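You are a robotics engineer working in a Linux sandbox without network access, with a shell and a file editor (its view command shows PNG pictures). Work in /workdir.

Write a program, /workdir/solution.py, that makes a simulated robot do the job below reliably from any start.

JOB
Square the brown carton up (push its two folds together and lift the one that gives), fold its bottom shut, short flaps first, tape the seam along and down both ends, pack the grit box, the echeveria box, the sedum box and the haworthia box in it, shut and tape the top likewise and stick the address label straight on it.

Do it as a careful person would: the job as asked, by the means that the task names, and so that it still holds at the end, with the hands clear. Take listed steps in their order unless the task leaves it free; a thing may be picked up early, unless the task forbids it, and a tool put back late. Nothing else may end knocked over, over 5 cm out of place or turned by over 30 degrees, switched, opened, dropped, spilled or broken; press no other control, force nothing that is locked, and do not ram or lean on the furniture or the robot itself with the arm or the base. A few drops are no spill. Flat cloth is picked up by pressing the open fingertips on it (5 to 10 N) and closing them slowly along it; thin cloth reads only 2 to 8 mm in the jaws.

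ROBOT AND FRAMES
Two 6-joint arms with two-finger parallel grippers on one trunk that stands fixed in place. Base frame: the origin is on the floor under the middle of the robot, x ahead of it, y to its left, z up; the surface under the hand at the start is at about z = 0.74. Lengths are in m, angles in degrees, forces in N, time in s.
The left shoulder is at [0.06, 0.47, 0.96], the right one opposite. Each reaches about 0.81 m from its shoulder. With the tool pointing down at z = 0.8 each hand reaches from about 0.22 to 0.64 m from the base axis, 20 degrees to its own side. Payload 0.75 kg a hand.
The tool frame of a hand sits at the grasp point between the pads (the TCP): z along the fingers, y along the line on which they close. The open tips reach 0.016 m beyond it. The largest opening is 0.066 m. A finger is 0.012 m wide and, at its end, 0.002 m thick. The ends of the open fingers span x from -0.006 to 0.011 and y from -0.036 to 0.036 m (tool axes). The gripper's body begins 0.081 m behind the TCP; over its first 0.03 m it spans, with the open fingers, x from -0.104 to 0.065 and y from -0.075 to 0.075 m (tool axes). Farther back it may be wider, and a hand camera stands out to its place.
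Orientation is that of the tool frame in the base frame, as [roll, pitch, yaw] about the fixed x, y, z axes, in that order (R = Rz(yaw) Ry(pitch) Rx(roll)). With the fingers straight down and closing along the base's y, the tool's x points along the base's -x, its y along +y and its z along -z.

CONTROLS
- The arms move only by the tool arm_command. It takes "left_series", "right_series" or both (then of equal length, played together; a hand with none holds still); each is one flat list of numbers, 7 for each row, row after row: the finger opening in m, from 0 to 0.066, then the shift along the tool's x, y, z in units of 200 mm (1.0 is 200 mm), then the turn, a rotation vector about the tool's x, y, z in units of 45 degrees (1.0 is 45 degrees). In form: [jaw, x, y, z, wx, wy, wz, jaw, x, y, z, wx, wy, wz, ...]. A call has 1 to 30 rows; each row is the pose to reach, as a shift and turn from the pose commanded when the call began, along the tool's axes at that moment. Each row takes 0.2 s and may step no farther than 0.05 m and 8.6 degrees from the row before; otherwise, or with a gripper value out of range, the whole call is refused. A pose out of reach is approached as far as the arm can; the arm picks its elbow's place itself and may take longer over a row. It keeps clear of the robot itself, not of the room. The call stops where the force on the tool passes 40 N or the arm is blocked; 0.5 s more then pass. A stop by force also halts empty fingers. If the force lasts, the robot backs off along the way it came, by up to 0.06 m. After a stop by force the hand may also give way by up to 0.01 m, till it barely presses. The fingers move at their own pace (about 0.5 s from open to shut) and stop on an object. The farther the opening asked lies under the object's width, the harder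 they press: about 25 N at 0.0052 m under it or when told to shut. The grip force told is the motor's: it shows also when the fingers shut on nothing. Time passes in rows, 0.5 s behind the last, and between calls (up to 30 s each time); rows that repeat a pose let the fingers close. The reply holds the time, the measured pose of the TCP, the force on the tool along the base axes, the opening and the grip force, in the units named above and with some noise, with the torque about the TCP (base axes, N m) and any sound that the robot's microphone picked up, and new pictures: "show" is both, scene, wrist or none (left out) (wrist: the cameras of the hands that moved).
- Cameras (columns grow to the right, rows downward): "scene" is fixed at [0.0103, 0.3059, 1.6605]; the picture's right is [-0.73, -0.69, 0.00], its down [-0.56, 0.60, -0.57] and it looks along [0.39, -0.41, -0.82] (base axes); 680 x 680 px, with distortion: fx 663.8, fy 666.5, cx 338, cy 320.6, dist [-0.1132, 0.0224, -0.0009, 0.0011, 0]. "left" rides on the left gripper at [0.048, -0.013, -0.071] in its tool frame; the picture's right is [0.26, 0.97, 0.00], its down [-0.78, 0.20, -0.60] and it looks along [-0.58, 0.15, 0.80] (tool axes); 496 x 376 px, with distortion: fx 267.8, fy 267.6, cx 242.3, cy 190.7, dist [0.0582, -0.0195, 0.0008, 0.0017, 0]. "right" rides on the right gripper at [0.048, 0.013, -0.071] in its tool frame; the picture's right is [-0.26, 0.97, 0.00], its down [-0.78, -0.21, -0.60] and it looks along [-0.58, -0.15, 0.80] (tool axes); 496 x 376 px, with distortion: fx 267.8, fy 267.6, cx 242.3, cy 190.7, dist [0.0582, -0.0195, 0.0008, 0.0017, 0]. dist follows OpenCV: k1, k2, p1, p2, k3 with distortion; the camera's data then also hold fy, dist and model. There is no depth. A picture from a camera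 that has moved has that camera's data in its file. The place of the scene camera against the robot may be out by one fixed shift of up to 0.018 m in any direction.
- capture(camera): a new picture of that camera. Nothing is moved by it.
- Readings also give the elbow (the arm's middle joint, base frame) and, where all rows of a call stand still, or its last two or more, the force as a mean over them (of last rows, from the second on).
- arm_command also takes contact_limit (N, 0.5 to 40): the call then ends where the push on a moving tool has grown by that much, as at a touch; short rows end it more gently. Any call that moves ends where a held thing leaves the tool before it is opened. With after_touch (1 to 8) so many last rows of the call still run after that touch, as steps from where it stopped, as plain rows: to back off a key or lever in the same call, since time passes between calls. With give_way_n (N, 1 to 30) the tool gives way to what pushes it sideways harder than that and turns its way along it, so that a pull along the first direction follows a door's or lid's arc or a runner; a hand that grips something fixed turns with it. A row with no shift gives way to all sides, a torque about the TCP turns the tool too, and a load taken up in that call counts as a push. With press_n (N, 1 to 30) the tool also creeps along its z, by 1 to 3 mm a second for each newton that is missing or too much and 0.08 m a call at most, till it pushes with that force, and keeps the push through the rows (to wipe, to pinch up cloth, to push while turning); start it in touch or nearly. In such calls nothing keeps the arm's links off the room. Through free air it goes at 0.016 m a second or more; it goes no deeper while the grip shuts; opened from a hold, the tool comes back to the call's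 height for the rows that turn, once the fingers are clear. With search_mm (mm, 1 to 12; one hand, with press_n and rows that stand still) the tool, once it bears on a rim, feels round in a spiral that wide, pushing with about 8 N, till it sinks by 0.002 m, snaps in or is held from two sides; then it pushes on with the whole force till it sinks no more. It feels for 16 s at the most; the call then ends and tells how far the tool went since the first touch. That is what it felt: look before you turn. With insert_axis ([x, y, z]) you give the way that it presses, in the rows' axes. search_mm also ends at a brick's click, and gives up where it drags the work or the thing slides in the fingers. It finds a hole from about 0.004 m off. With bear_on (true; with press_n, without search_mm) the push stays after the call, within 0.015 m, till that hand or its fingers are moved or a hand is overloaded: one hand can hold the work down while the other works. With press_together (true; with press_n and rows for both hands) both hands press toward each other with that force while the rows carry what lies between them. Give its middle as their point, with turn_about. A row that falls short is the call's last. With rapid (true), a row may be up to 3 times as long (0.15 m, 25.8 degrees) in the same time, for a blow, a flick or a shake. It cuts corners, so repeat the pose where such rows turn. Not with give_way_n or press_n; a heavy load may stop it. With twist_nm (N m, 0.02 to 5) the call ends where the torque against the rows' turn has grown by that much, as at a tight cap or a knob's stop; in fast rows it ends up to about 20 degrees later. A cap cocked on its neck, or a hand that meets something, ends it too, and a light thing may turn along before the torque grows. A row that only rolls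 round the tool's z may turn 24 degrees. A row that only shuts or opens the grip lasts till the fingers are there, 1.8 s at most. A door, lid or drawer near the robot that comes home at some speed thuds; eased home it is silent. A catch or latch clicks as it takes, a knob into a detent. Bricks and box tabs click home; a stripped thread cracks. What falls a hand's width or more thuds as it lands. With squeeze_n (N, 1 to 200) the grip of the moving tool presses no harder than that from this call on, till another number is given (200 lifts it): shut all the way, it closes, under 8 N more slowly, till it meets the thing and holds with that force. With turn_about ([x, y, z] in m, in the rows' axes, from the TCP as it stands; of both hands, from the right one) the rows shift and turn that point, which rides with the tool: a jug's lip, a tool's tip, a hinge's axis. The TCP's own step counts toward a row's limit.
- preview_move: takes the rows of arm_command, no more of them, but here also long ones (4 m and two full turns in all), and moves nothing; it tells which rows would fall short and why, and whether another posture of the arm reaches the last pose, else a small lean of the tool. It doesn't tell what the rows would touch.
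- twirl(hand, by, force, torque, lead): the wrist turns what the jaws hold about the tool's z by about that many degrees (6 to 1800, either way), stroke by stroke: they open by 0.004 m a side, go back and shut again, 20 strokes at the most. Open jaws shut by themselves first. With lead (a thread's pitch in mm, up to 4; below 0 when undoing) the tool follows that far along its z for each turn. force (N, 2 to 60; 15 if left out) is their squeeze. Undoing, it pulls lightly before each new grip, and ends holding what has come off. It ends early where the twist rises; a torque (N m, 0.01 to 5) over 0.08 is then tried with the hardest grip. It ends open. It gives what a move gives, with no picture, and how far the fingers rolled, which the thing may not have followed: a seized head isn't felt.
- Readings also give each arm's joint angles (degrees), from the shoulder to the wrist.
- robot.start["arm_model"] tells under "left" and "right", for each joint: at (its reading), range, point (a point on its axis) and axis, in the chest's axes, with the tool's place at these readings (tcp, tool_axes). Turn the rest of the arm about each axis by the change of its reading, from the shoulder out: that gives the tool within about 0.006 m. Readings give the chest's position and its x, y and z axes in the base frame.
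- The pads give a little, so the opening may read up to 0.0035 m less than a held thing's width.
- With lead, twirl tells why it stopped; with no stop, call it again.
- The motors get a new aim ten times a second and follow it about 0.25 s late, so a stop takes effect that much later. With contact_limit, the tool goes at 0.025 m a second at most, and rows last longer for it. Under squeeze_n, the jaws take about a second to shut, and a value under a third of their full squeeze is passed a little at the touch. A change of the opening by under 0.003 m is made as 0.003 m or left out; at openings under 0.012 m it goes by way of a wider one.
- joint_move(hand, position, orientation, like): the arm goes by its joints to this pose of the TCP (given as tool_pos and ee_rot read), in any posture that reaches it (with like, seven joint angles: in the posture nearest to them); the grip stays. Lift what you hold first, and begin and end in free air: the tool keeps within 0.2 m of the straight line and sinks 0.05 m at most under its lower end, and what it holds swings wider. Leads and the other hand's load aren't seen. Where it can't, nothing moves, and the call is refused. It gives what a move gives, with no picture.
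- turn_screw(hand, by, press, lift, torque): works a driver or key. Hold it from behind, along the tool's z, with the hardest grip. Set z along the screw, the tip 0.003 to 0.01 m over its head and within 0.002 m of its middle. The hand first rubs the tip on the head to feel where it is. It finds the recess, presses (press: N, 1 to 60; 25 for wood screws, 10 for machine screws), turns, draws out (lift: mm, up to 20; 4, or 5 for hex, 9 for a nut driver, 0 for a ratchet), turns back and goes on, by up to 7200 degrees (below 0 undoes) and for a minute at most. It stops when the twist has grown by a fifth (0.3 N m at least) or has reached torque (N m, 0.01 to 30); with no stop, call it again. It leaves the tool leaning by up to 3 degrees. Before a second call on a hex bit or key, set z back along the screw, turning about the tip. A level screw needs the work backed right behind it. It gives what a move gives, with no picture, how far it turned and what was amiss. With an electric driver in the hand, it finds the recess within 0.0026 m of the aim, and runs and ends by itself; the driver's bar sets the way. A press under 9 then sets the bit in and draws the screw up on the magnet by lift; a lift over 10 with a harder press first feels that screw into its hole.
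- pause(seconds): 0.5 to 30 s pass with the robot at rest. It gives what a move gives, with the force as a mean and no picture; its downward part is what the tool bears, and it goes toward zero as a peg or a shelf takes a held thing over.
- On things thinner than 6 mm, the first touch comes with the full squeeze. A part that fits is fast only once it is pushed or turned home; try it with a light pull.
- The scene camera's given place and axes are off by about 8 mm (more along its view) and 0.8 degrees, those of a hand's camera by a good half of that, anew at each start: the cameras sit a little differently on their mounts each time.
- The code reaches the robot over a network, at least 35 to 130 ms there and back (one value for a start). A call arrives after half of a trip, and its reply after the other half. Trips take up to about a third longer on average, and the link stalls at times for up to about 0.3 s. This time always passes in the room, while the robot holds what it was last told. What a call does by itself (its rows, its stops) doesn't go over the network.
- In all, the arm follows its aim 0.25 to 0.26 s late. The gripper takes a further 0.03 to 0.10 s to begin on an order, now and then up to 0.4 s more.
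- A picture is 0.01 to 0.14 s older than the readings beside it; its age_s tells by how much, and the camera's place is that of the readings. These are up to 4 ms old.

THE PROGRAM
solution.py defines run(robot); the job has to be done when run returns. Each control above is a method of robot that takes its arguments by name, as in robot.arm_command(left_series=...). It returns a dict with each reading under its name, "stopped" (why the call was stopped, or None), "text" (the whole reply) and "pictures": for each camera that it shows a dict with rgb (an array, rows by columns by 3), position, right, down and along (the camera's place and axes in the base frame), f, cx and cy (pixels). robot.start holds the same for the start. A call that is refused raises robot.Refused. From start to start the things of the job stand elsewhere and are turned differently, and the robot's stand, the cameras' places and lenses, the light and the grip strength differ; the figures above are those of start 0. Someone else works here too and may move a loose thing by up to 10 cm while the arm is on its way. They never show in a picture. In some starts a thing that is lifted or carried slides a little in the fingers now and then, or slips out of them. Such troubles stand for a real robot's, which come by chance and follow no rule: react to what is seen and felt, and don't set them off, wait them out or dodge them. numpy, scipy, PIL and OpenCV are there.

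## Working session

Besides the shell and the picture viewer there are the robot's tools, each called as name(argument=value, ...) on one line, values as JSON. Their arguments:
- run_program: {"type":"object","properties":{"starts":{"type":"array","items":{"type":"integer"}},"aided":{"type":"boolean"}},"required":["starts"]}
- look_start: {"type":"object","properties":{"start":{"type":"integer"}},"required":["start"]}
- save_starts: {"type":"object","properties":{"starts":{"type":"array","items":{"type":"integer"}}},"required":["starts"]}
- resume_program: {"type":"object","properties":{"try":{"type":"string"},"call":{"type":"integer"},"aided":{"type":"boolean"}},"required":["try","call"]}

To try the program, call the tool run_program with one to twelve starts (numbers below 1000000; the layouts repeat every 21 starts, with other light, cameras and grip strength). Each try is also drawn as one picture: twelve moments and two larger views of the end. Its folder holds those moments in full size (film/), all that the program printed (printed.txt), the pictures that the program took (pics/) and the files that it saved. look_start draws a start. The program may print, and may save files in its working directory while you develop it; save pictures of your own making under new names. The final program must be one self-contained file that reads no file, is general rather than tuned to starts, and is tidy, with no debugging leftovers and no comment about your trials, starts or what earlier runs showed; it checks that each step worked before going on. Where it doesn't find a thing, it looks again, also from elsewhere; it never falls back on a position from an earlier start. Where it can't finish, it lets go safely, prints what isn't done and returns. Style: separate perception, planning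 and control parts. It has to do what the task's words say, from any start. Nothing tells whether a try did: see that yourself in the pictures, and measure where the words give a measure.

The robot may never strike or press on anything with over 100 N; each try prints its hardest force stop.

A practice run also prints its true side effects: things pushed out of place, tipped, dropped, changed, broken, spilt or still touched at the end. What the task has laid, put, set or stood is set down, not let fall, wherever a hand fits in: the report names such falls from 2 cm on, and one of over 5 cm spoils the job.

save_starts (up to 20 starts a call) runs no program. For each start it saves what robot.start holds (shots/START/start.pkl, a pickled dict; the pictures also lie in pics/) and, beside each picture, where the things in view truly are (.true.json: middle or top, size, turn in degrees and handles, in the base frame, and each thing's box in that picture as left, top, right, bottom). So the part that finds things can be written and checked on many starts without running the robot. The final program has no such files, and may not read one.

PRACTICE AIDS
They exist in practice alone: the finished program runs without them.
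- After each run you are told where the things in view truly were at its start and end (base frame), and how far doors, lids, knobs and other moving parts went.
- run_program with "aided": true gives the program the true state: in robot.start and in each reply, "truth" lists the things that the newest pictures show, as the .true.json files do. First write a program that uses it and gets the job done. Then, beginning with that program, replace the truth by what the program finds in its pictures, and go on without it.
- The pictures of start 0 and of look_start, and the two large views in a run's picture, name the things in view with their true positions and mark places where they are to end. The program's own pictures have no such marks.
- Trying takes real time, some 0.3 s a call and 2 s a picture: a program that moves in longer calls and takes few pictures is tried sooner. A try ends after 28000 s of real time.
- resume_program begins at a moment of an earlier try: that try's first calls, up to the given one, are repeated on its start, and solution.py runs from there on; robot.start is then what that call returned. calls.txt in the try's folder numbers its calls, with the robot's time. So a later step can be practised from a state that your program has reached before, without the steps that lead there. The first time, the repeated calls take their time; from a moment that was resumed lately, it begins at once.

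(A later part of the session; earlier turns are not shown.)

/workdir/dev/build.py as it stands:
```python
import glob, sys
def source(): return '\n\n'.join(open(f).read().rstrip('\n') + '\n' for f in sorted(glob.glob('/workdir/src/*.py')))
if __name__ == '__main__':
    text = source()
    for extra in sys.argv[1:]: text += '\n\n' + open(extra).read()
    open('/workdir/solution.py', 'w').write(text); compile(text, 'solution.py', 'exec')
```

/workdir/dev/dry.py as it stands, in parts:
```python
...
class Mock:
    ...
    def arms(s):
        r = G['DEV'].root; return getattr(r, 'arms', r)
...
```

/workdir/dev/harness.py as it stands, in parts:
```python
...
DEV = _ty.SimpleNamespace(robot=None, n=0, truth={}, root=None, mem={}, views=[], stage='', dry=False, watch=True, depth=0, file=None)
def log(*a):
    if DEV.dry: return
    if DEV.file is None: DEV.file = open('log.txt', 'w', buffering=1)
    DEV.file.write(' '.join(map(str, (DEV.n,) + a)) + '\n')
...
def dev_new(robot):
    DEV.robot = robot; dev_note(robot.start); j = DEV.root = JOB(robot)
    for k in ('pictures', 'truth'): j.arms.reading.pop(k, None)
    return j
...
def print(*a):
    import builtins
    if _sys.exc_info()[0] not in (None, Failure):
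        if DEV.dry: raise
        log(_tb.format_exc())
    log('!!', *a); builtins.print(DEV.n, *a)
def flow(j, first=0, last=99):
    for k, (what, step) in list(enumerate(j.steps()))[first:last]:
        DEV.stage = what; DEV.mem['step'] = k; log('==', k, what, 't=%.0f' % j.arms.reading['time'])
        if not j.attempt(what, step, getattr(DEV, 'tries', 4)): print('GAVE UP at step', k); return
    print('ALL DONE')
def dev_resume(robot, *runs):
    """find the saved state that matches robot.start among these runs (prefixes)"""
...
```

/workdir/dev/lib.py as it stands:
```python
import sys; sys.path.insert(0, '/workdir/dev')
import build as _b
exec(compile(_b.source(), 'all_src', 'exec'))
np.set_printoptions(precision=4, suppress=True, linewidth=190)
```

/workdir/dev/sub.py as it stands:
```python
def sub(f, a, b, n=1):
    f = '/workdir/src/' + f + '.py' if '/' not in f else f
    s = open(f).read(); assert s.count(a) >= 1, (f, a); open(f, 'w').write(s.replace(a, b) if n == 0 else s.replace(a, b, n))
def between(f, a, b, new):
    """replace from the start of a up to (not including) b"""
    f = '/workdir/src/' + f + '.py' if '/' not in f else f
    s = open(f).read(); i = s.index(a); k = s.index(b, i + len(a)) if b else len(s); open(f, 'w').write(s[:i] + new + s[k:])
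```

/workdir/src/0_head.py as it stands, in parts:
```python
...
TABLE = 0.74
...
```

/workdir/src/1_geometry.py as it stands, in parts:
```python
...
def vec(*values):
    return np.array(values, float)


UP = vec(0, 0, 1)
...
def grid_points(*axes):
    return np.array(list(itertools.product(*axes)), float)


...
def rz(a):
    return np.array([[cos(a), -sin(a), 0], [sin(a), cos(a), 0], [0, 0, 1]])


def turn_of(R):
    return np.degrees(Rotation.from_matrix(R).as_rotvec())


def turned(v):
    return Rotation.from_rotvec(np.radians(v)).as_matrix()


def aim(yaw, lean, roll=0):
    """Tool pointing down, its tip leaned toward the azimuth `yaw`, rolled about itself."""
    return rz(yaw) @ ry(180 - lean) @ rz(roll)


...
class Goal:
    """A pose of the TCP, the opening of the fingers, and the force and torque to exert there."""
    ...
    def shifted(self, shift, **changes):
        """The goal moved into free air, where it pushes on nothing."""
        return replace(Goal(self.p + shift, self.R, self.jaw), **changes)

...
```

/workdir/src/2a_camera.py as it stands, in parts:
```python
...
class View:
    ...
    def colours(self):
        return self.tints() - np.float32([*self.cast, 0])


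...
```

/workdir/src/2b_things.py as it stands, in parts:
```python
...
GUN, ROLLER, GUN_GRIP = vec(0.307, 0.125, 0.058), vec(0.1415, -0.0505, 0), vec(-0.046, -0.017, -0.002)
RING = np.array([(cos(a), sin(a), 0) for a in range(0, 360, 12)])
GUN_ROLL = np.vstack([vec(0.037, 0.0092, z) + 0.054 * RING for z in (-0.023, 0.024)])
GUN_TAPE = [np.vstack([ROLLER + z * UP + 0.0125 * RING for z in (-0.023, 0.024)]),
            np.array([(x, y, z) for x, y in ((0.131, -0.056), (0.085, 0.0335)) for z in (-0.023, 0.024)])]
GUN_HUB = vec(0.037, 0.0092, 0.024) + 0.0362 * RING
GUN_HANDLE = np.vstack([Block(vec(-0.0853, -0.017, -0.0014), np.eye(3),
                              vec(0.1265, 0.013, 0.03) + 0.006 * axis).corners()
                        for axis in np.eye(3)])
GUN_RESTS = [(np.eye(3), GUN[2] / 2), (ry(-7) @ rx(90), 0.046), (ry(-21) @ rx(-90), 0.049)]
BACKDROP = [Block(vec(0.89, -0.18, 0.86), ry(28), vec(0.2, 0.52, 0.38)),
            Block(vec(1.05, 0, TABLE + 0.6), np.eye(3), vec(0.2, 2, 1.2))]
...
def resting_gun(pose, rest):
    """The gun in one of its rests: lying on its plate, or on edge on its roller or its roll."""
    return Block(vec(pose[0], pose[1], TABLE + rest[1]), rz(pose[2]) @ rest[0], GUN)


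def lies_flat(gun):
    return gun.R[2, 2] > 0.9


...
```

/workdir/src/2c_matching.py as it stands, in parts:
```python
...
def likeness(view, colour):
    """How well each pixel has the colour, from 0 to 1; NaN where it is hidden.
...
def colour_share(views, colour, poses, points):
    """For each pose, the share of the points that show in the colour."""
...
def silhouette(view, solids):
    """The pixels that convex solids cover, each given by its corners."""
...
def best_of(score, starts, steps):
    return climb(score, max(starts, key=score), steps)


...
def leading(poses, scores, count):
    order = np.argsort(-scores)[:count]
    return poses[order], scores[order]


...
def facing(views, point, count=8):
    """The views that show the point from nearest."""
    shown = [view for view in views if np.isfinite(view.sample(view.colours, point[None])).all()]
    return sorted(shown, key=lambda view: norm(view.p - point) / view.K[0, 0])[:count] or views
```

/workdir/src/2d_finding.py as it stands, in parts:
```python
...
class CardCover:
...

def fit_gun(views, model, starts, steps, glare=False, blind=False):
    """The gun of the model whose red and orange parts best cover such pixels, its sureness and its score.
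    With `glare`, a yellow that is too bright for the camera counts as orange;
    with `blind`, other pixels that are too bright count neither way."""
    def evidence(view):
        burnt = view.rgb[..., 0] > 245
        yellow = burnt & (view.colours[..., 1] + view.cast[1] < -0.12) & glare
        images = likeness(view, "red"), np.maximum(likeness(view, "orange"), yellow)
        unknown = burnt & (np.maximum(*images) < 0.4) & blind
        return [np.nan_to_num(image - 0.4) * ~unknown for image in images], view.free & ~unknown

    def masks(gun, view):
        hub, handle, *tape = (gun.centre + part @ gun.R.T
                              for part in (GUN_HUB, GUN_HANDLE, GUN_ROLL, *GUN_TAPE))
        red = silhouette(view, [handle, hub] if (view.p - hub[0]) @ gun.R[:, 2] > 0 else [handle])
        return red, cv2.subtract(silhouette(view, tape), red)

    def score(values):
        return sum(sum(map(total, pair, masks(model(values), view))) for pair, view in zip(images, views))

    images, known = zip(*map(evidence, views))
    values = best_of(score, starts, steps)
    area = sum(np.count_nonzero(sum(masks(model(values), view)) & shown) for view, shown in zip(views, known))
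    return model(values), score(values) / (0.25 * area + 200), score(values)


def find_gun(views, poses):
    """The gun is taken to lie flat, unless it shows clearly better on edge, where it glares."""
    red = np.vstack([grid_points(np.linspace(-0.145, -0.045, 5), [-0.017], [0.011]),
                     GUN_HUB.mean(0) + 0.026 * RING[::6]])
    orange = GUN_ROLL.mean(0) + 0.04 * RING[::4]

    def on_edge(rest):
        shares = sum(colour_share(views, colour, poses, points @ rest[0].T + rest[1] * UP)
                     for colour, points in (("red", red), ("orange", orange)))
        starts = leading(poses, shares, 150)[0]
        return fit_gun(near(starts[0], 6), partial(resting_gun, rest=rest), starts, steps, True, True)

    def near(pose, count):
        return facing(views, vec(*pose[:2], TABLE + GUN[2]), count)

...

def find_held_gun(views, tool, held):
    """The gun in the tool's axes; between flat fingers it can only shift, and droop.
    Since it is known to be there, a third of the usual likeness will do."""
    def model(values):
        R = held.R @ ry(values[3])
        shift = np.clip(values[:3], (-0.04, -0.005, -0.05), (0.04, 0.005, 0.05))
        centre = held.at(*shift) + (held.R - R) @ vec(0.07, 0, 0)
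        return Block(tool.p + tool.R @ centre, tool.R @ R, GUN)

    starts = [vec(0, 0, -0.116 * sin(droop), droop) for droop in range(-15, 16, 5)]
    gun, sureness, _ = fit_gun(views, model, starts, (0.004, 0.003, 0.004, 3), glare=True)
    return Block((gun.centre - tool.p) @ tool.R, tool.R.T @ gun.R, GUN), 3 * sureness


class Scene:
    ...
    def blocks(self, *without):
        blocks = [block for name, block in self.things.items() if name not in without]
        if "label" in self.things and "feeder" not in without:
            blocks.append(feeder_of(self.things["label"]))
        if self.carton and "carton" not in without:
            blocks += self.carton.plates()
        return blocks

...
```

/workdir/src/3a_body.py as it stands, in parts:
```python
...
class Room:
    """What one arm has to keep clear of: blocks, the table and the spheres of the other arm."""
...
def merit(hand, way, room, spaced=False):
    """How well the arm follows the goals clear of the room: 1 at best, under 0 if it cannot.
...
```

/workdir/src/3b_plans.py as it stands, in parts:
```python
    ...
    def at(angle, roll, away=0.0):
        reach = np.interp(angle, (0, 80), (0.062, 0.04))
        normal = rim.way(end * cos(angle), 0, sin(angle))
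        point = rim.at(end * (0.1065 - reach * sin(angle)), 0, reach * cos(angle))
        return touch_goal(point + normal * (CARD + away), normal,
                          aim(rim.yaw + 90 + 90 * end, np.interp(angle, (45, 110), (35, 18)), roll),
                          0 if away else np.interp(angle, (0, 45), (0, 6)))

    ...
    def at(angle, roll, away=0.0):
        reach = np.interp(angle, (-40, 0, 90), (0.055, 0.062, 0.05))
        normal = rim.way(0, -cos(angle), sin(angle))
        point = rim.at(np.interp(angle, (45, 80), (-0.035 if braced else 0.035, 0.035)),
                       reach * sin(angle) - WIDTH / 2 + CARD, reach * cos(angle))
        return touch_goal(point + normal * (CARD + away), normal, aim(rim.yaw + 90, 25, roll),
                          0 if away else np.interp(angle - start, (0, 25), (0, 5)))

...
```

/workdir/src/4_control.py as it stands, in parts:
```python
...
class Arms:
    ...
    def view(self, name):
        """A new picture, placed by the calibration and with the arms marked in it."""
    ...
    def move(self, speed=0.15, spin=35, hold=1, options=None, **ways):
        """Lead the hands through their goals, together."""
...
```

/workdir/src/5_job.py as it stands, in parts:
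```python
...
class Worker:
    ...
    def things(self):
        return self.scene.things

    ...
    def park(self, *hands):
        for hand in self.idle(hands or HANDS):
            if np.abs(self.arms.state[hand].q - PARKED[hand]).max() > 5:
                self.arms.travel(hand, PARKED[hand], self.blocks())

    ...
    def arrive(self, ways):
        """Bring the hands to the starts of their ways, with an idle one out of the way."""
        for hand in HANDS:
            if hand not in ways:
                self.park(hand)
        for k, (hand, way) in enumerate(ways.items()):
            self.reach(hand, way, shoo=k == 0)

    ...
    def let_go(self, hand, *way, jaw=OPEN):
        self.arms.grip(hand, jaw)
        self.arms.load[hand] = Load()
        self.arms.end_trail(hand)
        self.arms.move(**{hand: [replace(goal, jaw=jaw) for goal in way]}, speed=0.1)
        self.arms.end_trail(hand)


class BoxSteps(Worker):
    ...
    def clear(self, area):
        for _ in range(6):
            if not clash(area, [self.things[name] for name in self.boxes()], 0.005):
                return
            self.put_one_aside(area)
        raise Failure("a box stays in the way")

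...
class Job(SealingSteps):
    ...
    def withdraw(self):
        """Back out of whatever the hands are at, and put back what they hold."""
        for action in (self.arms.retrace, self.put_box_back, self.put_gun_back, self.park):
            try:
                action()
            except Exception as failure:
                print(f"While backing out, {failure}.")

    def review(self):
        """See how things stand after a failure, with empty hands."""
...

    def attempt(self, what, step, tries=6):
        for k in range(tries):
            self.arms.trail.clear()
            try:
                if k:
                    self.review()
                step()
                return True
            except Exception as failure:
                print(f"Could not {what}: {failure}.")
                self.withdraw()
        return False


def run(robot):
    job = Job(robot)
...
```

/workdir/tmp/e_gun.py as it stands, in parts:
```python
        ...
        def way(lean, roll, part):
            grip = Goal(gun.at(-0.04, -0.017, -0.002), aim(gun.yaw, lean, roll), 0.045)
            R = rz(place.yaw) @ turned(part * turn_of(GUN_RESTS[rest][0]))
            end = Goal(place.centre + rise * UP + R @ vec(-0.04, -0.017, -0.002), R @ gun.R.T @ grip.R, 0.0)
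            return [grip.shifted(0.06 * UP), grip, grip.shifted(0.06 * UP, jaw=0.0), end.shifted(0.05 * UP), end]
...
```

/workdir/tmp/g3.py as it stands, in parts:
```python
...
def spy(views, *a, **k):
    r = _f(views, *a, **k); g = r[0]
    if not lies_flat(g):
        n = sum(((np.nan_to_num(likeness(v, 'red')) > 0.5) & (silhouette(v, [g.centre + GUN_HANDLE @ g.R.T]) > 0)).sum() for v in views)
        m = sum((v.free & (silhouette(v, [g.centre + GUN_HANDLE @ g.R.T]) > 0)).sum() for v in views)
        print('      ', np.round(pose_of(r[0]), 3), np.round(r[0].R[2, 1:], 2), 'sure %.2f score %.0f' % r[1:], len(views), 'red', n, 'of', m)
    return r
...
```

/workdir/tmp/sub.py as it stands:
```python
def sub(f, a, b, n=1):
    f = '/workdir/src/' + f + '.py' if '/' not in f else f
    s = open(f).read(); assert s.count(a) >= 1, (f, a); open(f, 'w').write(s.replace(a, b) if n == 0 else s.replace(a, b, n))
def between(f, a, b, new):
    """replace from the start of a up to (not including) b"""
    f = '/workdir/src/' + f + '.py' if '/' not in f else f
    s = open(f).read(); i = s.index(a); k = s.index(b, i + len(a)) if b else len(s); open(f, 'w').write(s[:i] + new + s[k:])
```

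```bash
cd /workdir; ./py - <<'E'
from sub import *
between('2d_finding', 'def fit_gun(', 'def find_held_gun(', '''def fit_gun(views, model, starts, steps, glare=False, blind=False):
    """The gun of the model whose red and orange parts best cover such pixels, its sureness,
    and the scores of those two parts. With `glare`, a yellow that is too bright for the camera
    counts as orange; with `blind`, other pixels that are too bright count neither way."""
    def evidence(view):
        burnt = view.rgb[..., 0] > 245
        yellow = burnt & (view.colours[..., 1] + view.cast[1] < -0.12) & glare
        images = likeness(view, "red"), np.maximum(likeness(view, "orange"), yellow)
        unknown = burnt & (np.maximum(*images) < 0.4) & blind
        return [np.nan_to_num(image - 0.4) * ~unknown for image in images], view.free & ~unknown

    def masks(gun, view):
        hub, handle, *tape = (gun.centre + part @ gun.R.T
                              for part in (GUN_HUB, GUN_HANDLE, GUN_ROLL, *GUN_TAPE))
        red = silhouette(view, [handle, hub] if (view.p - hub[0]) @ gun.R[:, 2] > 0 else [handle])
        return red, cv2.subtract(silhouette(view, tape), red)

    def scores(gun):
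        return sum(vec(*map(total, pair, masks(gun, view))) for pair, view in zip(images, views))

    images, known = zip(*map(evidence, views))
    gun = model(best_of(lambda values: scores(model(values)).sum(), starts, steps))
    area = sum(np.count_nonzero(sum(masks(gun, view)) & shown) for view, shown in zip(views, known))
    return gun, scores(gun).sum() / (0.25 * area + 200), scores(gun)


def find_gun(views, poses):
    """The gun is taken to lie flat, unless it shows clearly better on edge, where it glares."""
    red = np.vstack([grid_points(np.linspace(-0.145, -0.045, 5), [-0.017], [0.011]),
                     GUN_HUB.mean(0) + 0.026 * RING[::6]])
    parts = {"red": red, "orange": GUN_ROLL.mean(0) + 0.04 * RING[::4]}

    def fit(rest, colours, count, glare):
        shares = sum(colour_share(views, colour, poses, parts[colour] @ rest[0].T + rest[1] * UP)
                     for colour in colours)
        starts = leading(poses, shares, count)[0]
        return fit_gun(facing(views, vec(*starts[0][:2], TABLE + GUN[2]), 4),
                       partial(resting_gun, rest=rest), starts, (0.006, 0.006, 4), glare, glare)

    best = flat = fit(GUN_RESTS[0], ["red"], 1, False)
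    for rest in GUN_RESTS[1:] if flat[1] < 1.25 else ():
        _, sureness, scores = edge = fit(rest, parts, 150, True)
        if sureness > flat[1] + 0.4 and scores[0] > 50 and scores.sum() > best[2].sum():
            best = edge
    return best[:2]


''')
sub('5_job', '''    def attempt(self, what, step, tries=6):
        for k in range(tries):
            self.arms.trail.clear()
            try:
                if k:
                    self.review()
                step()
                return True
            except Exception as failure:
                print(f"Could not {what}: {failure}.")
                self.withdraw()
''', '''    def attempt(self, what, step, tries=6):
        """A thing that slips out of the fingers uses up only half a try."""
        spent = 0
        while spent < tries:
            self.arms.trail.clear()
            try:
                if spent:
                    self.review()
                step()
                return True
            except Exception as failure:
                print(f"Could not {what}: {failure}.")
                spent += 0.5 if "left the tool" in str(failure) else 1
                self.withdraw()
''')
E
sed -i "s/'sure %.2f score %.0f' % r\[1:\]/'sure %.2f' % r[1], r[2].round()/" tmp/g3.py; ./py tmp/g3.py | grep -v "^0      "
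cat > tmp/e.py <<'E'
DRY = ('089_start5/', 212)
def trial(robot):
    j = dev_resume(robot, '089_start5'); DEV.tries = 2
    flow(j, 5, 6)
    j.park()
E
python3 dev/build.py dev/harness.py tmp/e.py; sed -n 205,214p runs/089_start5/calls.txt; grep -n "^21[0-2]" runs/089_start5/log.txt | cut -c1-100
```

```text
0 170 174 2 [ 0.678 -0.174 73.5  ] [0. 1.] 0.00 0.6s
0 199 230 7 [ 0.782  1.044 19.   ] [0. 1.] 0.00 2.8s
0 314 342 7 [ 0.512  0.042 28.   ] [0. 1.] -1.32 2.7s
0 391 420 7 [   0.698    0.216 -175.   ] [0. 1.] -1.36 2.6s
0 212 216 2 [  0.359  -0.567 -65.25 ] [-0.93  0.  ] 1.63 0.4s
0 216 244 7 [  0.359  -0.565 -65.5  ] [-0.93  0.  ] 1.61 2.5s
0 244 273 7 [  0.36   -0.565 -66.25 ] [-0.93  0.  ] 1.28 2.4s
0 273 301 7 [  0.36   -0.566 -65.5  ] [-0.93  0.  ] 1.42 2.5s
205 225.5 s capture
206 227.1 s arm_command
207 227.2 s capture
208 229.4 s arm_command
209 229.4 s capture
210 231.0 s joint_move
211 232.6 s joint_move
212 234.1 s joint_move
213 235.1 s joint_move
214 236.2 s pause
40:210    MOVED red tape gun [0.449, -0.496, 0.848] 25.0 -> [0.405, -0.601, 0.913] -14.0 tilt 86 sin
41:211    MOVED red tape gun [0.405, -0.601, 0.913] -14.0 -> [0.368, -0.633, 0.843] -57.0 tilt 83 si
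42:212    MOVED red tape gun [0.368, -0.633, 0.843] -57.0 -> [0.36, -0.565, 0.789] -66.0 tilt 90 sin
43:212 == TEST 1 2
44:212 == 5 see the tape gun home t=234
```

resume_program(try="089_start5", call=212, aided=true)

```text
start 5: the program ran to its end; ended at 435 s after 212 calls; force stops 0; side effects: post gun on the floor; picture: runs/092_start5/film.png
truly, at the start (base frame, m): grit box middle [0.529, 0.253, 0.756], turned 47.0 degrees; brown carton inside top [0.438, -0.105, 0.818], turned -90.0 degrees; echeveria box middle [0.355, 0.061, 0.76], turned -24.0 degrees; sedum box middle [0.396, 0.205, 0.76], turned 85.0 degrees; haworthia box middle [0.532, 0.089, 0.76], turned 101.0 degrees; address label middle [0.628, 0.12, 0.815], turned -90.0 degrees; brown carton left bottom flap middle [0.398, -0.07, 0.748], turned to 0.0 degrees (shut 90.0, open 0.0); brown carton front bottom flap middle [0.394, -0.105, 0.742], turned to 0.0 degrees (shut 90.0, open 0.0); label feeder middle [0.661, 0.12, 0.777], turned -90.0 degrees; brown carton left wall middle [0.48, -0.07, 0.748], turned to 2.0 degrees (shut 90.0, open 0.0); brown carton back bottom flap middle [0.394, -0.255, 0.751], turned to 0.0 degrees (shut 90.0, open 0.0); brown carton right bottom flap middle [0.397, -0.29, 0.744], turned to -0.0 degrees (shut 90.0, open 0.0); brown carton back wall middle [0.48, -0.255, 0.751], turned to 178.0 degrees (shut 90.0, open 0.0); brown carton left top flap middle [0.562, -0.07, 0.748], turned to 0.0 degrees (shut 90.0, open 0.0); brown carton front top flap middle [0.566, -0.105, 0.742], turned to 0.0 degrees (shut 90.0, open 0.0); brown carton right wall middle [0.48, -0.29, 0.744], turned to 2.0 degrees (shut 90.0, open 0.0)
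truly, at the end (base frame, m): brown carton middle [0.48, -0.105, 0.742], turned -90.0 degrees; grit box middle [0.529, 0.253, 0.756], turned 47.0 degrees; brown carton inside top [0.438, -0.105, 0.818], turned -90.0 degrees; echeveria box middle [0.355, 0.061, 0.76], turned -24.0 degrees; sedum box middle [0.396, 0.205, 0.76], turned 85.0 degrees; haworthia box middle [0.532, 0.089, 0.76], turned 101.0 degrees; address label middle [0.628, 0.12, 0.815], turned -90.0 degrees; brown carton back bottom flap middle [0.394, -0.255, 0.751], turned to 0.0 degrees (shut 90.0, open 0.0); brown carton right wall middle [0.48, -0.29, 0.744], turned to 2.0 degrees (shut 90.0, open 0.0); brown carton back wall middle [0.48, -0.255, 0.751], turned to 178.0 degrees (shut 90.0, open 0.0)
truly, parts that move: brown carton left bottom flap turns from 90 (shut) to 0 (open) degrees: 0 at the start, 0 to 0 on the way, 0 at the end; brown carton front bottom flap turns from 90 (shut) to 0 (open) degrees: 0 at the start, 0 to 0 on the way, 0 at the end; brown carton left wall turns from 90 (shut) to 0 (open) degrees: 2 at the start, 2 to 2 on the way, 2 at the end; brown carton back bottom flap turns from 90 (shut) to 0 (open) degrees: 0 at the start, 0 to 0 on the way, 0 at the end; brown carton right bottom flap turns from 90 (shut) to 0 (open) degrees: -0 at the start, -0 to -0 on the way, -0 at the end; brown carton back wall turns from 90 (shut) to 0 (open) degrees: 178 at the start, 178 to 178 on the way, 178 at the end; brown carton left top flap turns from 90 (shut) to 0 (open) degrees: 0 at the start, 0 to 0 on the way, 0 at the end; brown carton front top flap turns from 90 (shut) to 0 (open) degrees: 0 at the start, 0 to 0 on the way, 0 at the end
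321 Could not see the tape gun home: the gun cannot be found.
424 Could not see the tape gun home: the gun cannot be found.
424 GAVE UP at step 5
424 end at call 424 real 140 s
```

```bash
cd /workdir; cat > tmp/e.py <<'E'
def trial(robot):
    j = dev_new(robot); arms = j.arms; DEV.tries = 2
    flow(j, 0, 1)
    home = j.things["gun"]
    for k, (rest, dyaw, rise) in enumerate([(2, 20, 0.01), (1, -15, 0.012), (1, 30, 0.02), (2, -10, 0.01), (1, 0, 0.015)]):
        gun = j.things["gun"]; room = Room(j.blocks("gun"))
        if not lies_flat(gun): return
        place = resting_gun((gun.centre[0] - 0.02, gun.centre[1] - 0.02, gun.yaw + dyaw), GUN_RESTS[rest])
        def way(lean, roll, part):
            grip = Goal(gun.at(-0.04, -0.017, -0.002), aim(gun.yaw, lean, roll), 0.045)
            R = rz(place.yaw) @ turned(part * turn_of(GUN_RESTS[rest][0]))
            end = Goal(place.centre + rise * UP + R @ vec(-0.04, -0.017, -0.002), R @ gun.R.T @ grip.R, 0.0)
            out = end.shifted(-0.075 * R[:, 2])
            return [grip.shifted(0.06 * UP), grip, grip.shifted(0.06 * UP, jaw=0.0), end.shifted(0.05 * UP), end, out, out.shifted(0.1 * UP)]
        ways = [way(l, r, p) for p in (0.9, 0.8, 0.7) for l in (20, 30, 10, 40) for r in (180, 0)]
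        w = next((w for w in ways if merit("right", w, room) > 0.3), None)
        if w is None: log('no way', k); continue
        j.arrive({"right": w}); arms.move(right=w[1], speed=0.08); arms.grip("right", 0.0, rows=5)
        arms.move(right=w[2:5], speed=0.06); j.let_go("right", *w[5:], jaw=0.045)
        j.things["gun"] = place; j.park(); j.gun_home = home; log('== TEST', k, rest)
        flow(j, 5, 6)
        j.park()
E
cp tmp/e.py tmp/e_gun.py; ./go 5 3
```

```text
154 ALL DONE
154 end at call 154 real 2 s
dry run ok, calls up to 154
```

run_program(starts=[5,19,0], aided=true)

```text
start 5: the program ran to its end; ended at 141 s after 153 calls; force stops 0; side effects: none; picture: runs/093_start5/film.png
truly, at the start (base frame, m): grit box middle [0.529, 0.253, 0.756], turned 47.0 degrees; brown carton inside top [0.438, -0.105, 0.818], turned -90.0 degrees; echeveria box middle [0.355, 0.061, 0.76], turned -24.0 degrees; sedum box middle [0.396, 0.205, 0.76], turned 85.0 degrees; haworthia box middle [0.532, 0.089, 0.76], turned 101.0 degrees; address label middle [0.628, 0.12, 0.815], turned -90.0 degrees; brown carton left bottom flap middle [0.398, -0.07, 0.748], turned to 0.0 degrees (shut 90.0, open 0.0); brown carton front bottom flap middle [0.394, -0.105, 0.742], turned to 0.0 degrees (shut 90.0, open 0.0); label feeder middle [0.661, 0.12, 0.777], turned -90.0 degrees; brown carton left wall middle [0.48, -0.07, 0.748], turned to 2.0 degrees (shut 90.0, open 0.0); brown carton back bottom flap middle [0.394, -0.255, 0.751], turned to 0.0 degrees (shut 90.0, open 0.0); brown carton right bottom flap middle [0.397, -0.29, 0.744], turned to -0.0 degrees (shut 90.0, open 0.0); brown carton back wall middle [0.48, -0.255, 0.751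], turned to 178.0 degrees (shut 90.0, open 0.0); brown carton left top flap middle [0.562, -0.07, 0.748], turned to 0.0 degrees (shut 90.0, open 0.0); brown carton front top flap middle [0.566, -0.105, 0.742], turned to 0.0 degrees (shut 90.0, open 0.0); brown carton right wall middle [0.48, -0.29, 0.744], turned to 2.0 degrees (shut 90.0, open 0.0)
truly, at the end (base frame, m): grit box middle [0.529, 0.253, 0.756], turned 47.0 degrees; brown carton inside top [0.438, -0.105, 0.818], turned -90.0 degrees; echeveria box middle [0.355, 0.061, 0.76], turned -24.0 degrees; sedum box middle [0.396, 0.205, 0.76], turned 85.0 degrees; haworthia box middle [0.532, 0.089, 0.76], turned 101.0 degrees; address label middle [0.628, 0.12, 0.815], turned -90.0 degrees; red tape gun middle [0.519, -0.506, 0.769], turned 10.0 degrees; brown carton right bottom flap middle [0.397, -0.29, 0.744], turned to -0.0 degrees (shut 90.0, open 0.0); brown carton back bottom flap middle [0.394, -0.255, 0.751], turned to 0.0 degrees (shut 90.0, open 0.0); brown carton right wall middle [0.48, -0.29, 0.744], turned to 2.0 degrees (shut 90.0, open 0.0); brown carton back wall middle [0.48, -0.255, 0.751], turned to 178.0 degrees (shut 90.0, open 0.0)
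truly, parts that move: brown carton left bottom flap turns from 90 (shut) to 0 (open) degrees: 0 at the start, 0 to 0 on the way, 0 at the end; brown carton front bottom flap turns from 90 (shut) to 0 (open) degrees: 0 at the start, 0 to 0 on the way, 0 at the end; brown carton left wall turns from 90 (shut) to 0 (open) degrees: 2 at the start, 2 to 2 on the way, 2 at the end; brown carton back bottom flap turns from 90 (shut) to 0 (open) degrees: 0 at the start, 0 to 0 on the way, 0 at the end; brown carton right bottom flap turns from 90 (shut) to 0 (open) degrees: -0 at the start, -0 to -0 on the way, -0 at the end; brown carton back wall turns from 90 (shut) to 0 (open) degrees: 178 at the start, 178 to 178 on the way, 178 at the end; brown carton left top flap turns from 90 (shut) to 0 (open) degrees: 0 at the start, 0 to 0 on the way, 0 at the end; brown carton front top flap turns from 90 (shut) to 0 (open) degrees: 0 at the start, 0 to 0 on the way, 0 at the end
153 ALL DONE
153 end at call 153 real 127 s

start 19: the program ran to its end; ended at 148 s after 153 calls; force stops 0; side effects: none; picture: runs/093_start19/film.png
truly, at the start (base frame, m): brown carton middle [0.48, -0.155, 0.742], turned -90.0 degrees; grit box middle [0.416, 0.211, 0.756], turned -53.0 degrees; brown carton inside top [0.438, -0.155, 0.818], turned -90.0 degrees; echeveria box middle [0.547, 0.202, 0.76], turned -17.0 degrees; sedum box middle [0.357, 0.067, 0.76], turned -28.0 degrees; haworthia box middle [0.499, 0.05, 0.76], turned 24.0 degrees; address label middle [0.628, 0.07, 0.815], turned -90.0 degrees; brown carton front bottom flap middle [0.394, -0.155, 0.742], turned to 0.0 degrees (shut 90.0, open 0.0); brown carton left bottom flap middle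 [0.398, -0.12, 0.748], turned to 0.0 degrees (shut 90.0, open 0.0); brown carton back bottom flap middle [0.394, -0.305, 0.751], turned to 0.0 degrees (shut 90.0, open 0.0); brown carton left wall middle [0.48, -0.12, 0.748], turned to 2.0 degrees (shut 90.0, open 0.0); brown carton back wall middle [0.48, -0.305, 0.751], turned to 178.0 degrees (shut 90.0, open 0.0); brown carton right bottom flap middle [0.397, -0.34, 0.744], turned to -0.0 degrees (shut 90.0, open 0.0); brown carton right wall middle [0.48, -0.34, 0.744], turned to 2.0 degrees (shut 90.0, open 0.0); brown carton left top flap middle [0.562, -0.12, 0.748], turned to 0.0 degrees (shut 90.0, open 0.0); brown carton front top flap middle [0.566, -0.155, 0.742], turned to 0.0 degrees (shut 90.0, open 0.0)
truly, at the end (base frame, m): grit box middle [0.416, 0.211, 0.756], turned -53.0 degrees; brown carton inside top [0.438, -0.155, 0.818], turned -90.0 degrees; echeveria box middle [0.547, 0.202, 0.76], turned -17.0 degrees; sedum box middle [0.357, 0.067, 0.76], turned -28.0 degrees; haworthia box middle [0.499, 0.05, 0.76], turned 24.0 degrees; address label middle [0.628, 0.07, 0.815], turned -90.0 degrees; red tape gun middle [0.519, -0.556, 0.769], turned 10.0 degrees; brown carton right bottom flap middle [0.397, -0.34, 0.744], turned to -0.0 degrees (shut 90.0, open 0.0); brown carton back bottom flap middle [0.394, -0.305, 0.751], turned to 0.0 degrees (shut 90.0, open 0.0); brown carton right wall middle [0.48, -0.34, 0.744], turned to 2.0 degrees (shut 90.0, open 0.0); brown carton back wall middle [0.48, -0.305, 0.751], turned to 178.0 degrees (shut 90.0, open 0.0); brown carton right top flap middle [0.562, -0.34, 0.744], turned to -0.0 degrees (shut 90.0, open 0.0); brown carton back top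 flap middle [0.566, -0.305, 0.751], turned to 0.0 degrees (shut 90.0, open 0.0)
truly, parts that move: brown carton front bottom flap turns from 90 (shut) to 0 (open) degrees: 0 at the start, 0 to 0 on the way, 0 at the end; brown carton left bottom flap turns from 90 (shut) to 0 (open) degrees: 0 at the start, 0 to 0 on the way, 0 at the end; brown carton back bottom flap turns from 90 (shut) to 0 (open) degrees: 0 at the start, 0 to 0 on the way, 0 at the end; brown carton left wall turns from 90 (shut) to 0 (open) degrees: 2 at the start, 2 to 2 on the way, 2 at the end; brown carton back wall turns from 90 (shut) to 0 (open) degrees: 178 at the start, 178 to 178 on the way, 178 at the end; brown carton right bottom flap turns from 90 (shut) to 0 (open) degrees: -0 at the start, -0 to -0 on the way, -0 at the end; brown carton right wall turns from 90 (shut) to 0 (open) degrees: 2 at the start, 2 to 2 on the way, 2 at the end; brown carton left top flap turns from 90 (shut) to 0 (open) degrees: 0 at the start, 0 to 0 on the way, 0 at the end
153 ALL DONE
153 end at call 153 real 125 s

start 0: the program ran to its end; ended at 141 s after 152 calls; force stops 0; side effects: none; picture: runs/093_start0/film.png
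truly, at the start (base frame, m): brown carton middle [0.417, -0.146, 0.742], turned -58.0 degrees; grit box middle [0.447, 0.252, 0.756], turned 59.0 degrees; brown carton inside top [0.381, -0.168, 0.818], turned -58.0 degrees; echeveria box middle [0.401, 0.087, 0.76], turned -27.0 degrees; sedum box middle [0.332, 0.283, 0.76], turned 104.0 degrees; haworthia box middle [0.531, 0.116, 0.76], turned -84.0 degrees; address label middle [0.637, 0.081, 0.815], turned -108.0 degrees; brown carton left bottom flap middle [0.328, -0.159, 0.748], turned to 0.0 degrees (shut 90.0, open 0.0); brown carton front bottom flap middle [0.344, -0.191, 0.742], turned to 0.0 degrees (shut 90.0, open 0.0); brown carton left wall middle [0.399, -0.116, 0.748], turned to 2.0 degrees (shut 90.0, open 0.0); brown carton left top flap middle [0.469, -0.072, 0.748], turned to 0.0 degrees (shut 90.0, open 0.0); brown carton front top flap middle [0.491, -0.1, 0.742], turned to 0.0 degrees (shut 90.0, open 0.0); brown carton back bottom flap middle [0.422, -0.318, 0.751], turned to 0.0 degrees (shut 90.0, open 0.0); brown carton back wall middle [0.496, -0.273, 0.751], turned to 178.0 degrees (shut 90.0, open 0.0); brown carton back top flap middle [0.569, -0.228, 0.751], turned to 0.0 degrees (shut 90.0, open 0.0); label feeder middle [0.668, 0.07, 0.777], turned -108.0 degrees
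truly, at the end (base frame, m): brown carton middle [0.417, -0.146, 0.742], turned -58.0 degrees; grit box middle [0.447, 0.252, 0.756], turned 59.0 degrees; brown carton inside top [0.381, -0.168, 0.818], turned -58.0 degrees; echeveria box middle [0.401, 0.087, 0.76], turned -27.0 degrees; sedum box middle [0.332, 0.283, 0.76], turned 104.0 degrees; haworthia box middle [0.531, 0.116, 0.76], turned -84.0 degrees; address label middle [0.637, 0.081, 0.815], turned -108.0 degrees; red tape gun middle [0.527, -0.518, 0.769], turned 22.0 degrees; brown carton back bottom flap middle [0.422, -0.318, 0.751], turned to 0.0 degrees (shut 90.0, open 0.0); brown carton back wall middle [0.496, -0.273, 0.751], turned to 178.0 degrees (shut 90.0, open 0.0)
truly, parts that move: brown carton left bottom flap turns from 90 (shut) to 0 (open) degrees: 0 at the start, 0 to 0 on the way, 0 at the end; brown carton front bottom flap turns from 90 (shut) to 0 (open) degrees: 0 at the start, 0 to 0 on the way, 0 at the end; brown carton left wall turns from 90 (shut) to 0 (open) degrees: 2 at the start, 2 to 2 on the way, 2 at the end; brown carton left top flap turns from 90 (shut) to 0 (open) degrees: 0 at the start, 0 to 0 on the way, 0 at the end; brown carton front top flap turns from 90 (shut) to 0 (open) degrees: 0 at the start, 0 to 0 on the way, 0 at the end; brown carton back bottom flap turns from 90 (shut) to 0 (open) degrees: 0 at the start, 0 to 0 on the way, 0 at the end; brown carton back wall turns from 90 (shut) to 0 (open) degrees: 178 at the start, 178 to 178 on the way, 178 at the end; brown carton back top flap turns from 90 (shut) to 0 (open) degrees: 0 at the start, 0 to 0 on the way, 0 at the end
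152 ALL DONE
152 end at call 152 real 119 s
```

```bash
cd /workdir; cat > tmp/g4.py <<'E'
from lib import *
gun = resting_gun((0.519, -0.506, 10), GUN_RESTS[0]); room = Room(BACKDROP)
for rest, rise in ((2, 0.015), (1, 0.025)):
  for dyaw in (-30, -15, 0, 20, 40):
    place = resting_gun((gun.centre[0] - 0.02, gun.centre[1] - 0.02, gun.yaw + dyaw), GUN_RESTS[rest])
    def way(lean, roll, part):
        grip = Goal(gun.at(-0.04, -0.017, -0.002), aim(gun.yaw, lean, roll), 0.04)
        R = rz(place.yaw) @ turned(part * turn_of(GUN_RESTS[rest][0]))
        end = Goal(place.centre + rise * UP + R @ vec(-0.04, -0.017, -0.002), R @ gun.R.T @ grip.R, 0.0)
        out = end.shifted(0.075 * R[:, 2])
        return [grip.shifted(0.06 * UP), grip, grip.shifted(0.06 * UP, jaw=0.0), end.shifted(0.05 * UP), end, out, out.shifted(0.1 * UP)]
    print(rest, dyaw, [(l, r, p) for p in (0.9, 0.8, 0.7) for l in (20, 30, 10, 40) for r in (180, 0) if merit("right", way(l, r, p), room) > 0][:6])
E
./py tmp/g4.py
```

```text
2 -30 [(20, 0, 0.8), (30, 0, 0.8), (10, 0, 0.8), (20, 0, 0.7), (30, 0, 0.7), (10, 0, 0.7)]
2 -15 [(20, 0, 0.8), (30, 0, 0.8), (10, 0, 0.8), (20, 0, 0.7), (30, 0, 0.7), (10, 0, 0.7)]
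2 0 [(20, 0, 0.8), (10, 0, 0.8), (20, 0, 0.7), (10, 0, 0.7), (40, 0, 0.7)]
2 20 [(20, 0, 0.8), (10, 0, 0.8), (20, 0, 0.7), (10, 0, 0.7), (40, 0, 0.7)]
2 40 [(20, 0, 0.8), (30, 0, 0.8), (10, 0, 0.8), (20, 180, 0.7), (20, 0, 0.7), (30, 0, 0.7)]
1 -30 [(10, 0, 0.8), (20, 180, 0.7), (20, 0, 0.7), (30, 180, 0.7), (30, 0, 0.7), (10, 180, 0.7)]
1 -15 [(10, 0, 0.8), (20, 180, 0.7), (20, 0, 0.7), (30, 180, 0.7), (30, 0, 0.7), (10, 180, 0.7)]
1 0 [(10, 0, 0.8), (20, 180, 0.7), (20, 0, 0.7), (30, 180, 0.7), (30, 0, 0.7), (10, 180, 0.7)]
1 20 [(20, 180, 0.7), (20, 0, 0.7), (30, 180, 0.7), (30, 0, 0.7), (40, 0, 0.7)]
1 40 []
```

```bash
cd /workdir; sed -i 's/end.shifted(-0.075 \* R\[:, 2\])/end.shifted(0.075 * R[:, 2])/; s/room) > 0.3), None)/room) > 0), None)/; s/0.045)/0.04)/g; s/\[(2, 20, 0.01), (1, -15, 0.012), (1, 30, 0.02), (2, -10, 0.01), (1, 0, 0.015)\]/[(2, 20, 0.015), (1, -15, 0.025), (2, -15, 0.015), (1, 0, 0.025)]/' tmp/e.py; cp tmp/e.py tmp/e_gun.py; ./go 5 3
```

```text
272 GAVE UP at step 5
272 end at call 272 real 2 s
dry run ok, calls up to 272
```

run_program(starts=[5,0], aided=true)

```text
start 5: the program ran to its end; ended at 361 s after 327 calls; force stops 0; side effects: none; picture: runs/094_start5/film.png
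truly, at the start (base frame, m): grit box middle [0.529, 0.253, 0.756], turned 47.0 degrees; brown carton inside top [0.438, -0.105, 0.818], turned -90.0 degrees; echeveria box middle [0.355, 0.061, 0.76], turned -24.0 degrees; sedum box middle [0.396, 0.205, 0.76], turned 85.0 degrees; haworthia box middle [0.532, 0.089, 0.76], turned 101.0 degrees; address label middle [0.628, 0.12, 0.815], turned -90.0 degrees; brown carton left bottom flap middle [0.398, -0.07, 0.748], turned to 0.0 degrees (shut 90.0, open 0.0); brown carton front bottom flap middle [0.394, -0.105, 0.742], turned to 0.0 degrees (shut 90.0, open 0.0); label feeder middle [0.661, 0.12, 0.777], turned -90.0 degrees; brown carton left wall middle [0.48, -0.07, 0.748], turned to 2.0 degrees (shut 90.0, open 0.0); brown carton back bottom flap middle [0.394, -0.255, 0.751], turned to 0.0 degrees (shut 90.0, open 0.0); brown carton right bottom flap middle [0.397, -0.29, 0.744], turned to -0.0 degrees (shut 90.0, open 0.0); brown carton back wall middle [0.48, -0.255, 0.751], turned to 178.0 degrees (shut 90.0, open 0.0); brown carton left top flap middle [0.562, -0.07, 0.748], turned to 0.0 degrees (shut 90.0, open 0.0); brown carton front top flap middle [0.566, -0.105, 0.742], turned to 0.0 degrees (shut 90.0, open 0.0); brown carton right wall middle [0.48, -0.29, 0.744], turned to 2.0 degrees (shut 90.0, open 0.0)
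truly, at the end (base frame, m): grit box middle [0.529, 0.253, 0.756], turned 47.0 degrees; brown carton inside top [0.438, -0.105, 0.818], turned -90.0 degrees; echeveria box middle [0.355, 0.061, 0.76], turned -24.0 degrees; sedum box middle [0.396, 0.205, 0.76], turned 85.0 degrees; haworthia box middle [0.532, 0.089, 0.76], turned 101.0 degrees; address label middle [0.628, 0.12, 0.815], turned -90.0 degrees; red tape gun middle [0.518, -0.504, 0.769], turned 11.0 degrees; brown carton right bottom flap middle [0.397, -0.29, 0.744], turned to -0.0 degrees (shut 90.0, open 0.0); brown carton back bottom flap middle [0.394, -0.255, 0.751], turned to 0.0 degrees (shut 90.0, open 0.0); brown carton right wall middle [0.48, -0.29, 0.744], turned to 2.0 degrees (shut 90.0, open 0.0); brown carton back wall middle [0.48, -0.255, 0.751], turned to 178.0 degrees (shut 90.0, open 0.0)
truly, parts that move: brown carton left bottom flap turns from 90 (shut) to 0 (open) degrees: 0 at the start, 0 to 0 on the way, 0 at the end; brown carton front bottom flap turns from 90 (shut) to 0 (open) degrees: 0 at the start, 0 to 0 on the way, 0 at the end; brown carton left wall turns from 90 (shut) to 0 (open) degrees: 2 at the start, 2 to 2 on the way, 2 at the end; brown carton back bottom flap turns from 90 (shut) to 0 (open) degrees: 0 at the start, 0 to 0 on the way, 0 at the end; brown carton right bottom flap turns from 90 (shut) to 0 (open) degrees: -0 at the start, -0 to -0 on the way, -0 at the end; brown carton back wall turns from 90 (shut) to 0 (open) degrees: 178 at the start, 178 to 178 on the way, 178 at the end; brown carton left top flap turns from 90 (shut) to 0 (open) degrees: 0 at the start, 0 to 0 on the way, 0 at the end; brown carton front top flap turns from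 90 (shut) to 0 (open) degrees: 0 at the start, 0 to 0 on the way, 0 at the end
153 ALL DONE
195 ALL DONE
238 ALL DONE
283 ALL DONE
326 ALL DONE
327 end at call 327 real 289 s

start 0: the program ran to its end; ended at 360 s after 323 calls; force stops 0; side effects: none; picture: runs/094_start0/film.png
truly, at the start (base frame, m): brown carton middle [0.417, -0.146, 0.742], turned -58.0 degrees; grit box middle [0.447, 0.252, 0.756], turned 59.0 degrees; brown carton inside top [0.381, -0.168, 0.818], turned -58.0 degrees; echeveria box middle [0.401, 0.087, 0.76], turned -27.0 degrees; sedum box middle [0.332, 0.283, 0.76], turned 104.0 degrees; haworthia box middle [0.531, 0.116, 0.76], turned -84.0 degrees; address label middle [0.637, 0.081, 0.815], turned -108.0 degrees; brown carton left bottom flap middle [0.328, -0.159, 0.748], turned to 0.0 degrees (shut 90.0, open 0.0); brown carton front bottom flap middle [0.344, -0.191, 0.742], turned to 0.0 degrees (shut 90.0, open 0.0); brown carton left wall middle [0.399, -0.116, 0.748], turned to 2.0 degrees (shut 90.0, open 0.0); brown carton left top flap middle [0.469, -0.072, 0.748], turned to 0.0 degrees (shut 90.0, open 0.0); brown carton front top flap middle [0.491, -0.1, 0.742], turned to 0.0 degrees (shut 90.0, open 0.0); brown carton back bottom flap middle [0.422, -0.318, 0.751], turned to 0.0 degrees (shut 90.0, open 0.0); brown carton back wall middle [0.496, -0.273, 0.751], turned to 178.0 degrees (shut 90.0, open 0.0); brown carton back top flap middle [0.569, -0.228, 0.751], turned to 0.0 degrees (shut 90.0, open 0.0); label feeder middle [0.668, 0.07, 0.777], turned -108.0 degrees
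truly, at the end (base frame, m): brown carton middle [0.419, -0.141, 0.742], turned -61.0 degrees; grit box middle [0.447, 0.252, 0.756], turned 59.0 degrees; brown carton inside top [0.383, -0.161, 0.818], turned -61.0 degrees; echeveria box middle [0.401, 0.087, 0.76], turned -27.0 degrees; sedum box middle [0.332, 0.283, 0.76], turned 104.0 degrees; haworthia box middle [0.531, 0.116, 0.76], turned -84.0 degrees; address label middle [0.637, 0.081, 0.815], turned -108.0 degrees; red tape gun middle [0.526, -0.518, 0.769], turned 22.0 degrees; brown carton back bottom flap middle [0.417, -0.314, 0.751], turned to 0.1 degrees (shut 90.0, open 0.0); brown carton back wall middle [0.492, -0.272, 0.751], turned to 178.0 degrees (shut 90.0, open 0.0)
truly, parts that move: brown carton left bottom flap turns from 90 (shut) to 0 (open) degrees: 0 at the start, 0 to 0 on the way, 0 at the end; brown carton front bottom flap turns from 90 (shut) to 0 (open) degrees: 0 at the start, 0 to 0 on the way, 0 at the end; brown carton left wall turns from 90 (shut) to 0 (open) degrees: 2 at the start, 2 to 2 on the way, 2 at the end; brown carton left top flap turns from 90 (shut) to 0 (open) degrees: 0 at the start, 0 to 0 on the way, 0 at the end; brown carton front top flap turns from 90 (shut) to 0 (open) degrees: 0 at the start, 0 to 0 on the way, -0 at the end; brown carton back bottom flap turns from 90 (shut) to 0 (open) degrees: 0 at the start, 0 to 0.1 on the way, 0.1 at the end; brown carton back wall turns from 90 (shut) to 0 (open) degrees: 178 at the start, 178 to 178 on the way, 178 at the end; brown carton back top flap turns from 90 (shut) to 0 (open) degrees: 0 at the start, 0 to 0 on the way, 0 at the end
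152 ALL DONE
194 ALL DONE
237 ALL DONE
279 ALL DONE
322 ALL DONE
323 end at call 323 real 293 s
```

```bash
cd /workdir; for s in 5 0; do grep "find_gun\|TEST" runs/094_start$s/log.txt | cut -c1-110; done
```

```text
153    find_gun [518 -508] 10.5 up 1.00 0.00 sure 1.41 true [[0.519, -0.506, 0.769], 10.0, 0] 2.1s
170 == TEST 0 2
175    find_gun [514 -629] -8.5 up 1.00 0.00 sure 1.47 true [[0.515, -0.627, 0.769], -8.0, 0] 0.2s
195    find_gun [520 -512] 9.0 up 1.00 0.00 sure 1.32 true [[0.521, -0.51, 0.769], 9.0, 0] 0.2s
212 == TEST 1 1
217    find_gun [485 -468] 30.0 up 1.00 0.00 sure 1.40 true [[0.484, -0.468, 0.769], 29.0, 0] 0.1s
238    find_gun [516 -505] 11.5 up 1.00 0.00 sure 1.36 true [[0.516, -0.503, 0.769], 11.0, 0] 0.2s
255 == TEST 2 2
260    find_gun [451 -630] -38.3 up 1.00 0.00 sure 1.56 true [[0.453, -0.629, 0.769], -38.0, 0] 0.1s
283    find_gun [524 -510] 11.0 up 1.00 0.00 sure 1.28 true [[0.524, -0.507, 0.769], 10.0, 0] 0.2s
300 == TEST 3 1
305    find_gun [472 -480] 36.0 up 1.00 0.00 sure 1.19 true [[0.473, -0.478, 0.769], 36.0, 0] 0.5s
326    find_gun [518 -506] 11.0 up 1.00 0.00 sure 1.37 true [[0.518, -0.504, 0.769], 11.0, 0] 0.2s
152    find_gun [523 -518] 22.5 up 1.00 0.00 sure 1.82 true [[0.527, -0.518, 0.769], 22.0, 0] 2.2s
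169 == TEST 0 2
174    find_gun [547 -619] 19.0 up 1.00 0.00 sure 1.60 true [[0.55, -0.62, 0.769], 18.0, 0] 0.2s
194    find_gun [525 -524] 21.2 up 1.00 0.00 sure 1.76 true [[0.529, -0.524, 0.769], 21.0, 0] 0.2s
211 == TEST 1 1
216    find_gun [474 -490] 37.0 up 1.00 0.00 sure 1.76 true [[0.478, -0.49, 0.769], 36.0, 0] 0.2s
237    find_gun [520 -516] 23.5 up 1.00 0.00 sure 1.66 true [[0.525, -0.516, 0.769], 23.0, 0] 0.2s
254 == TEST 2 2
259    find_gun [485 -618] -15.0 up 1.00 0.00 sure 1.68 true [[0.488, -0.617, 0.769], -15.0, 0] 0.2s
279    find_gun [523 -520] 21.5 up 1.00 0.00 sure 1.55 true [[0.527, -0.522, 0.769], 21.0, 0] 0.1s
296 == TEST 3 1
301    find_gun [476 -502] 29.2 up 1.00 0.00 sure 1.70 true [[0.48, -0.502, 0.769], 29.0, 0] 0.2s
322    find_gun [522 -517] 23.0 up 1.00 0.00 sure 1.66 true [[0.526, -0.518, 0.769], 22.0, 0] 0.2s
```

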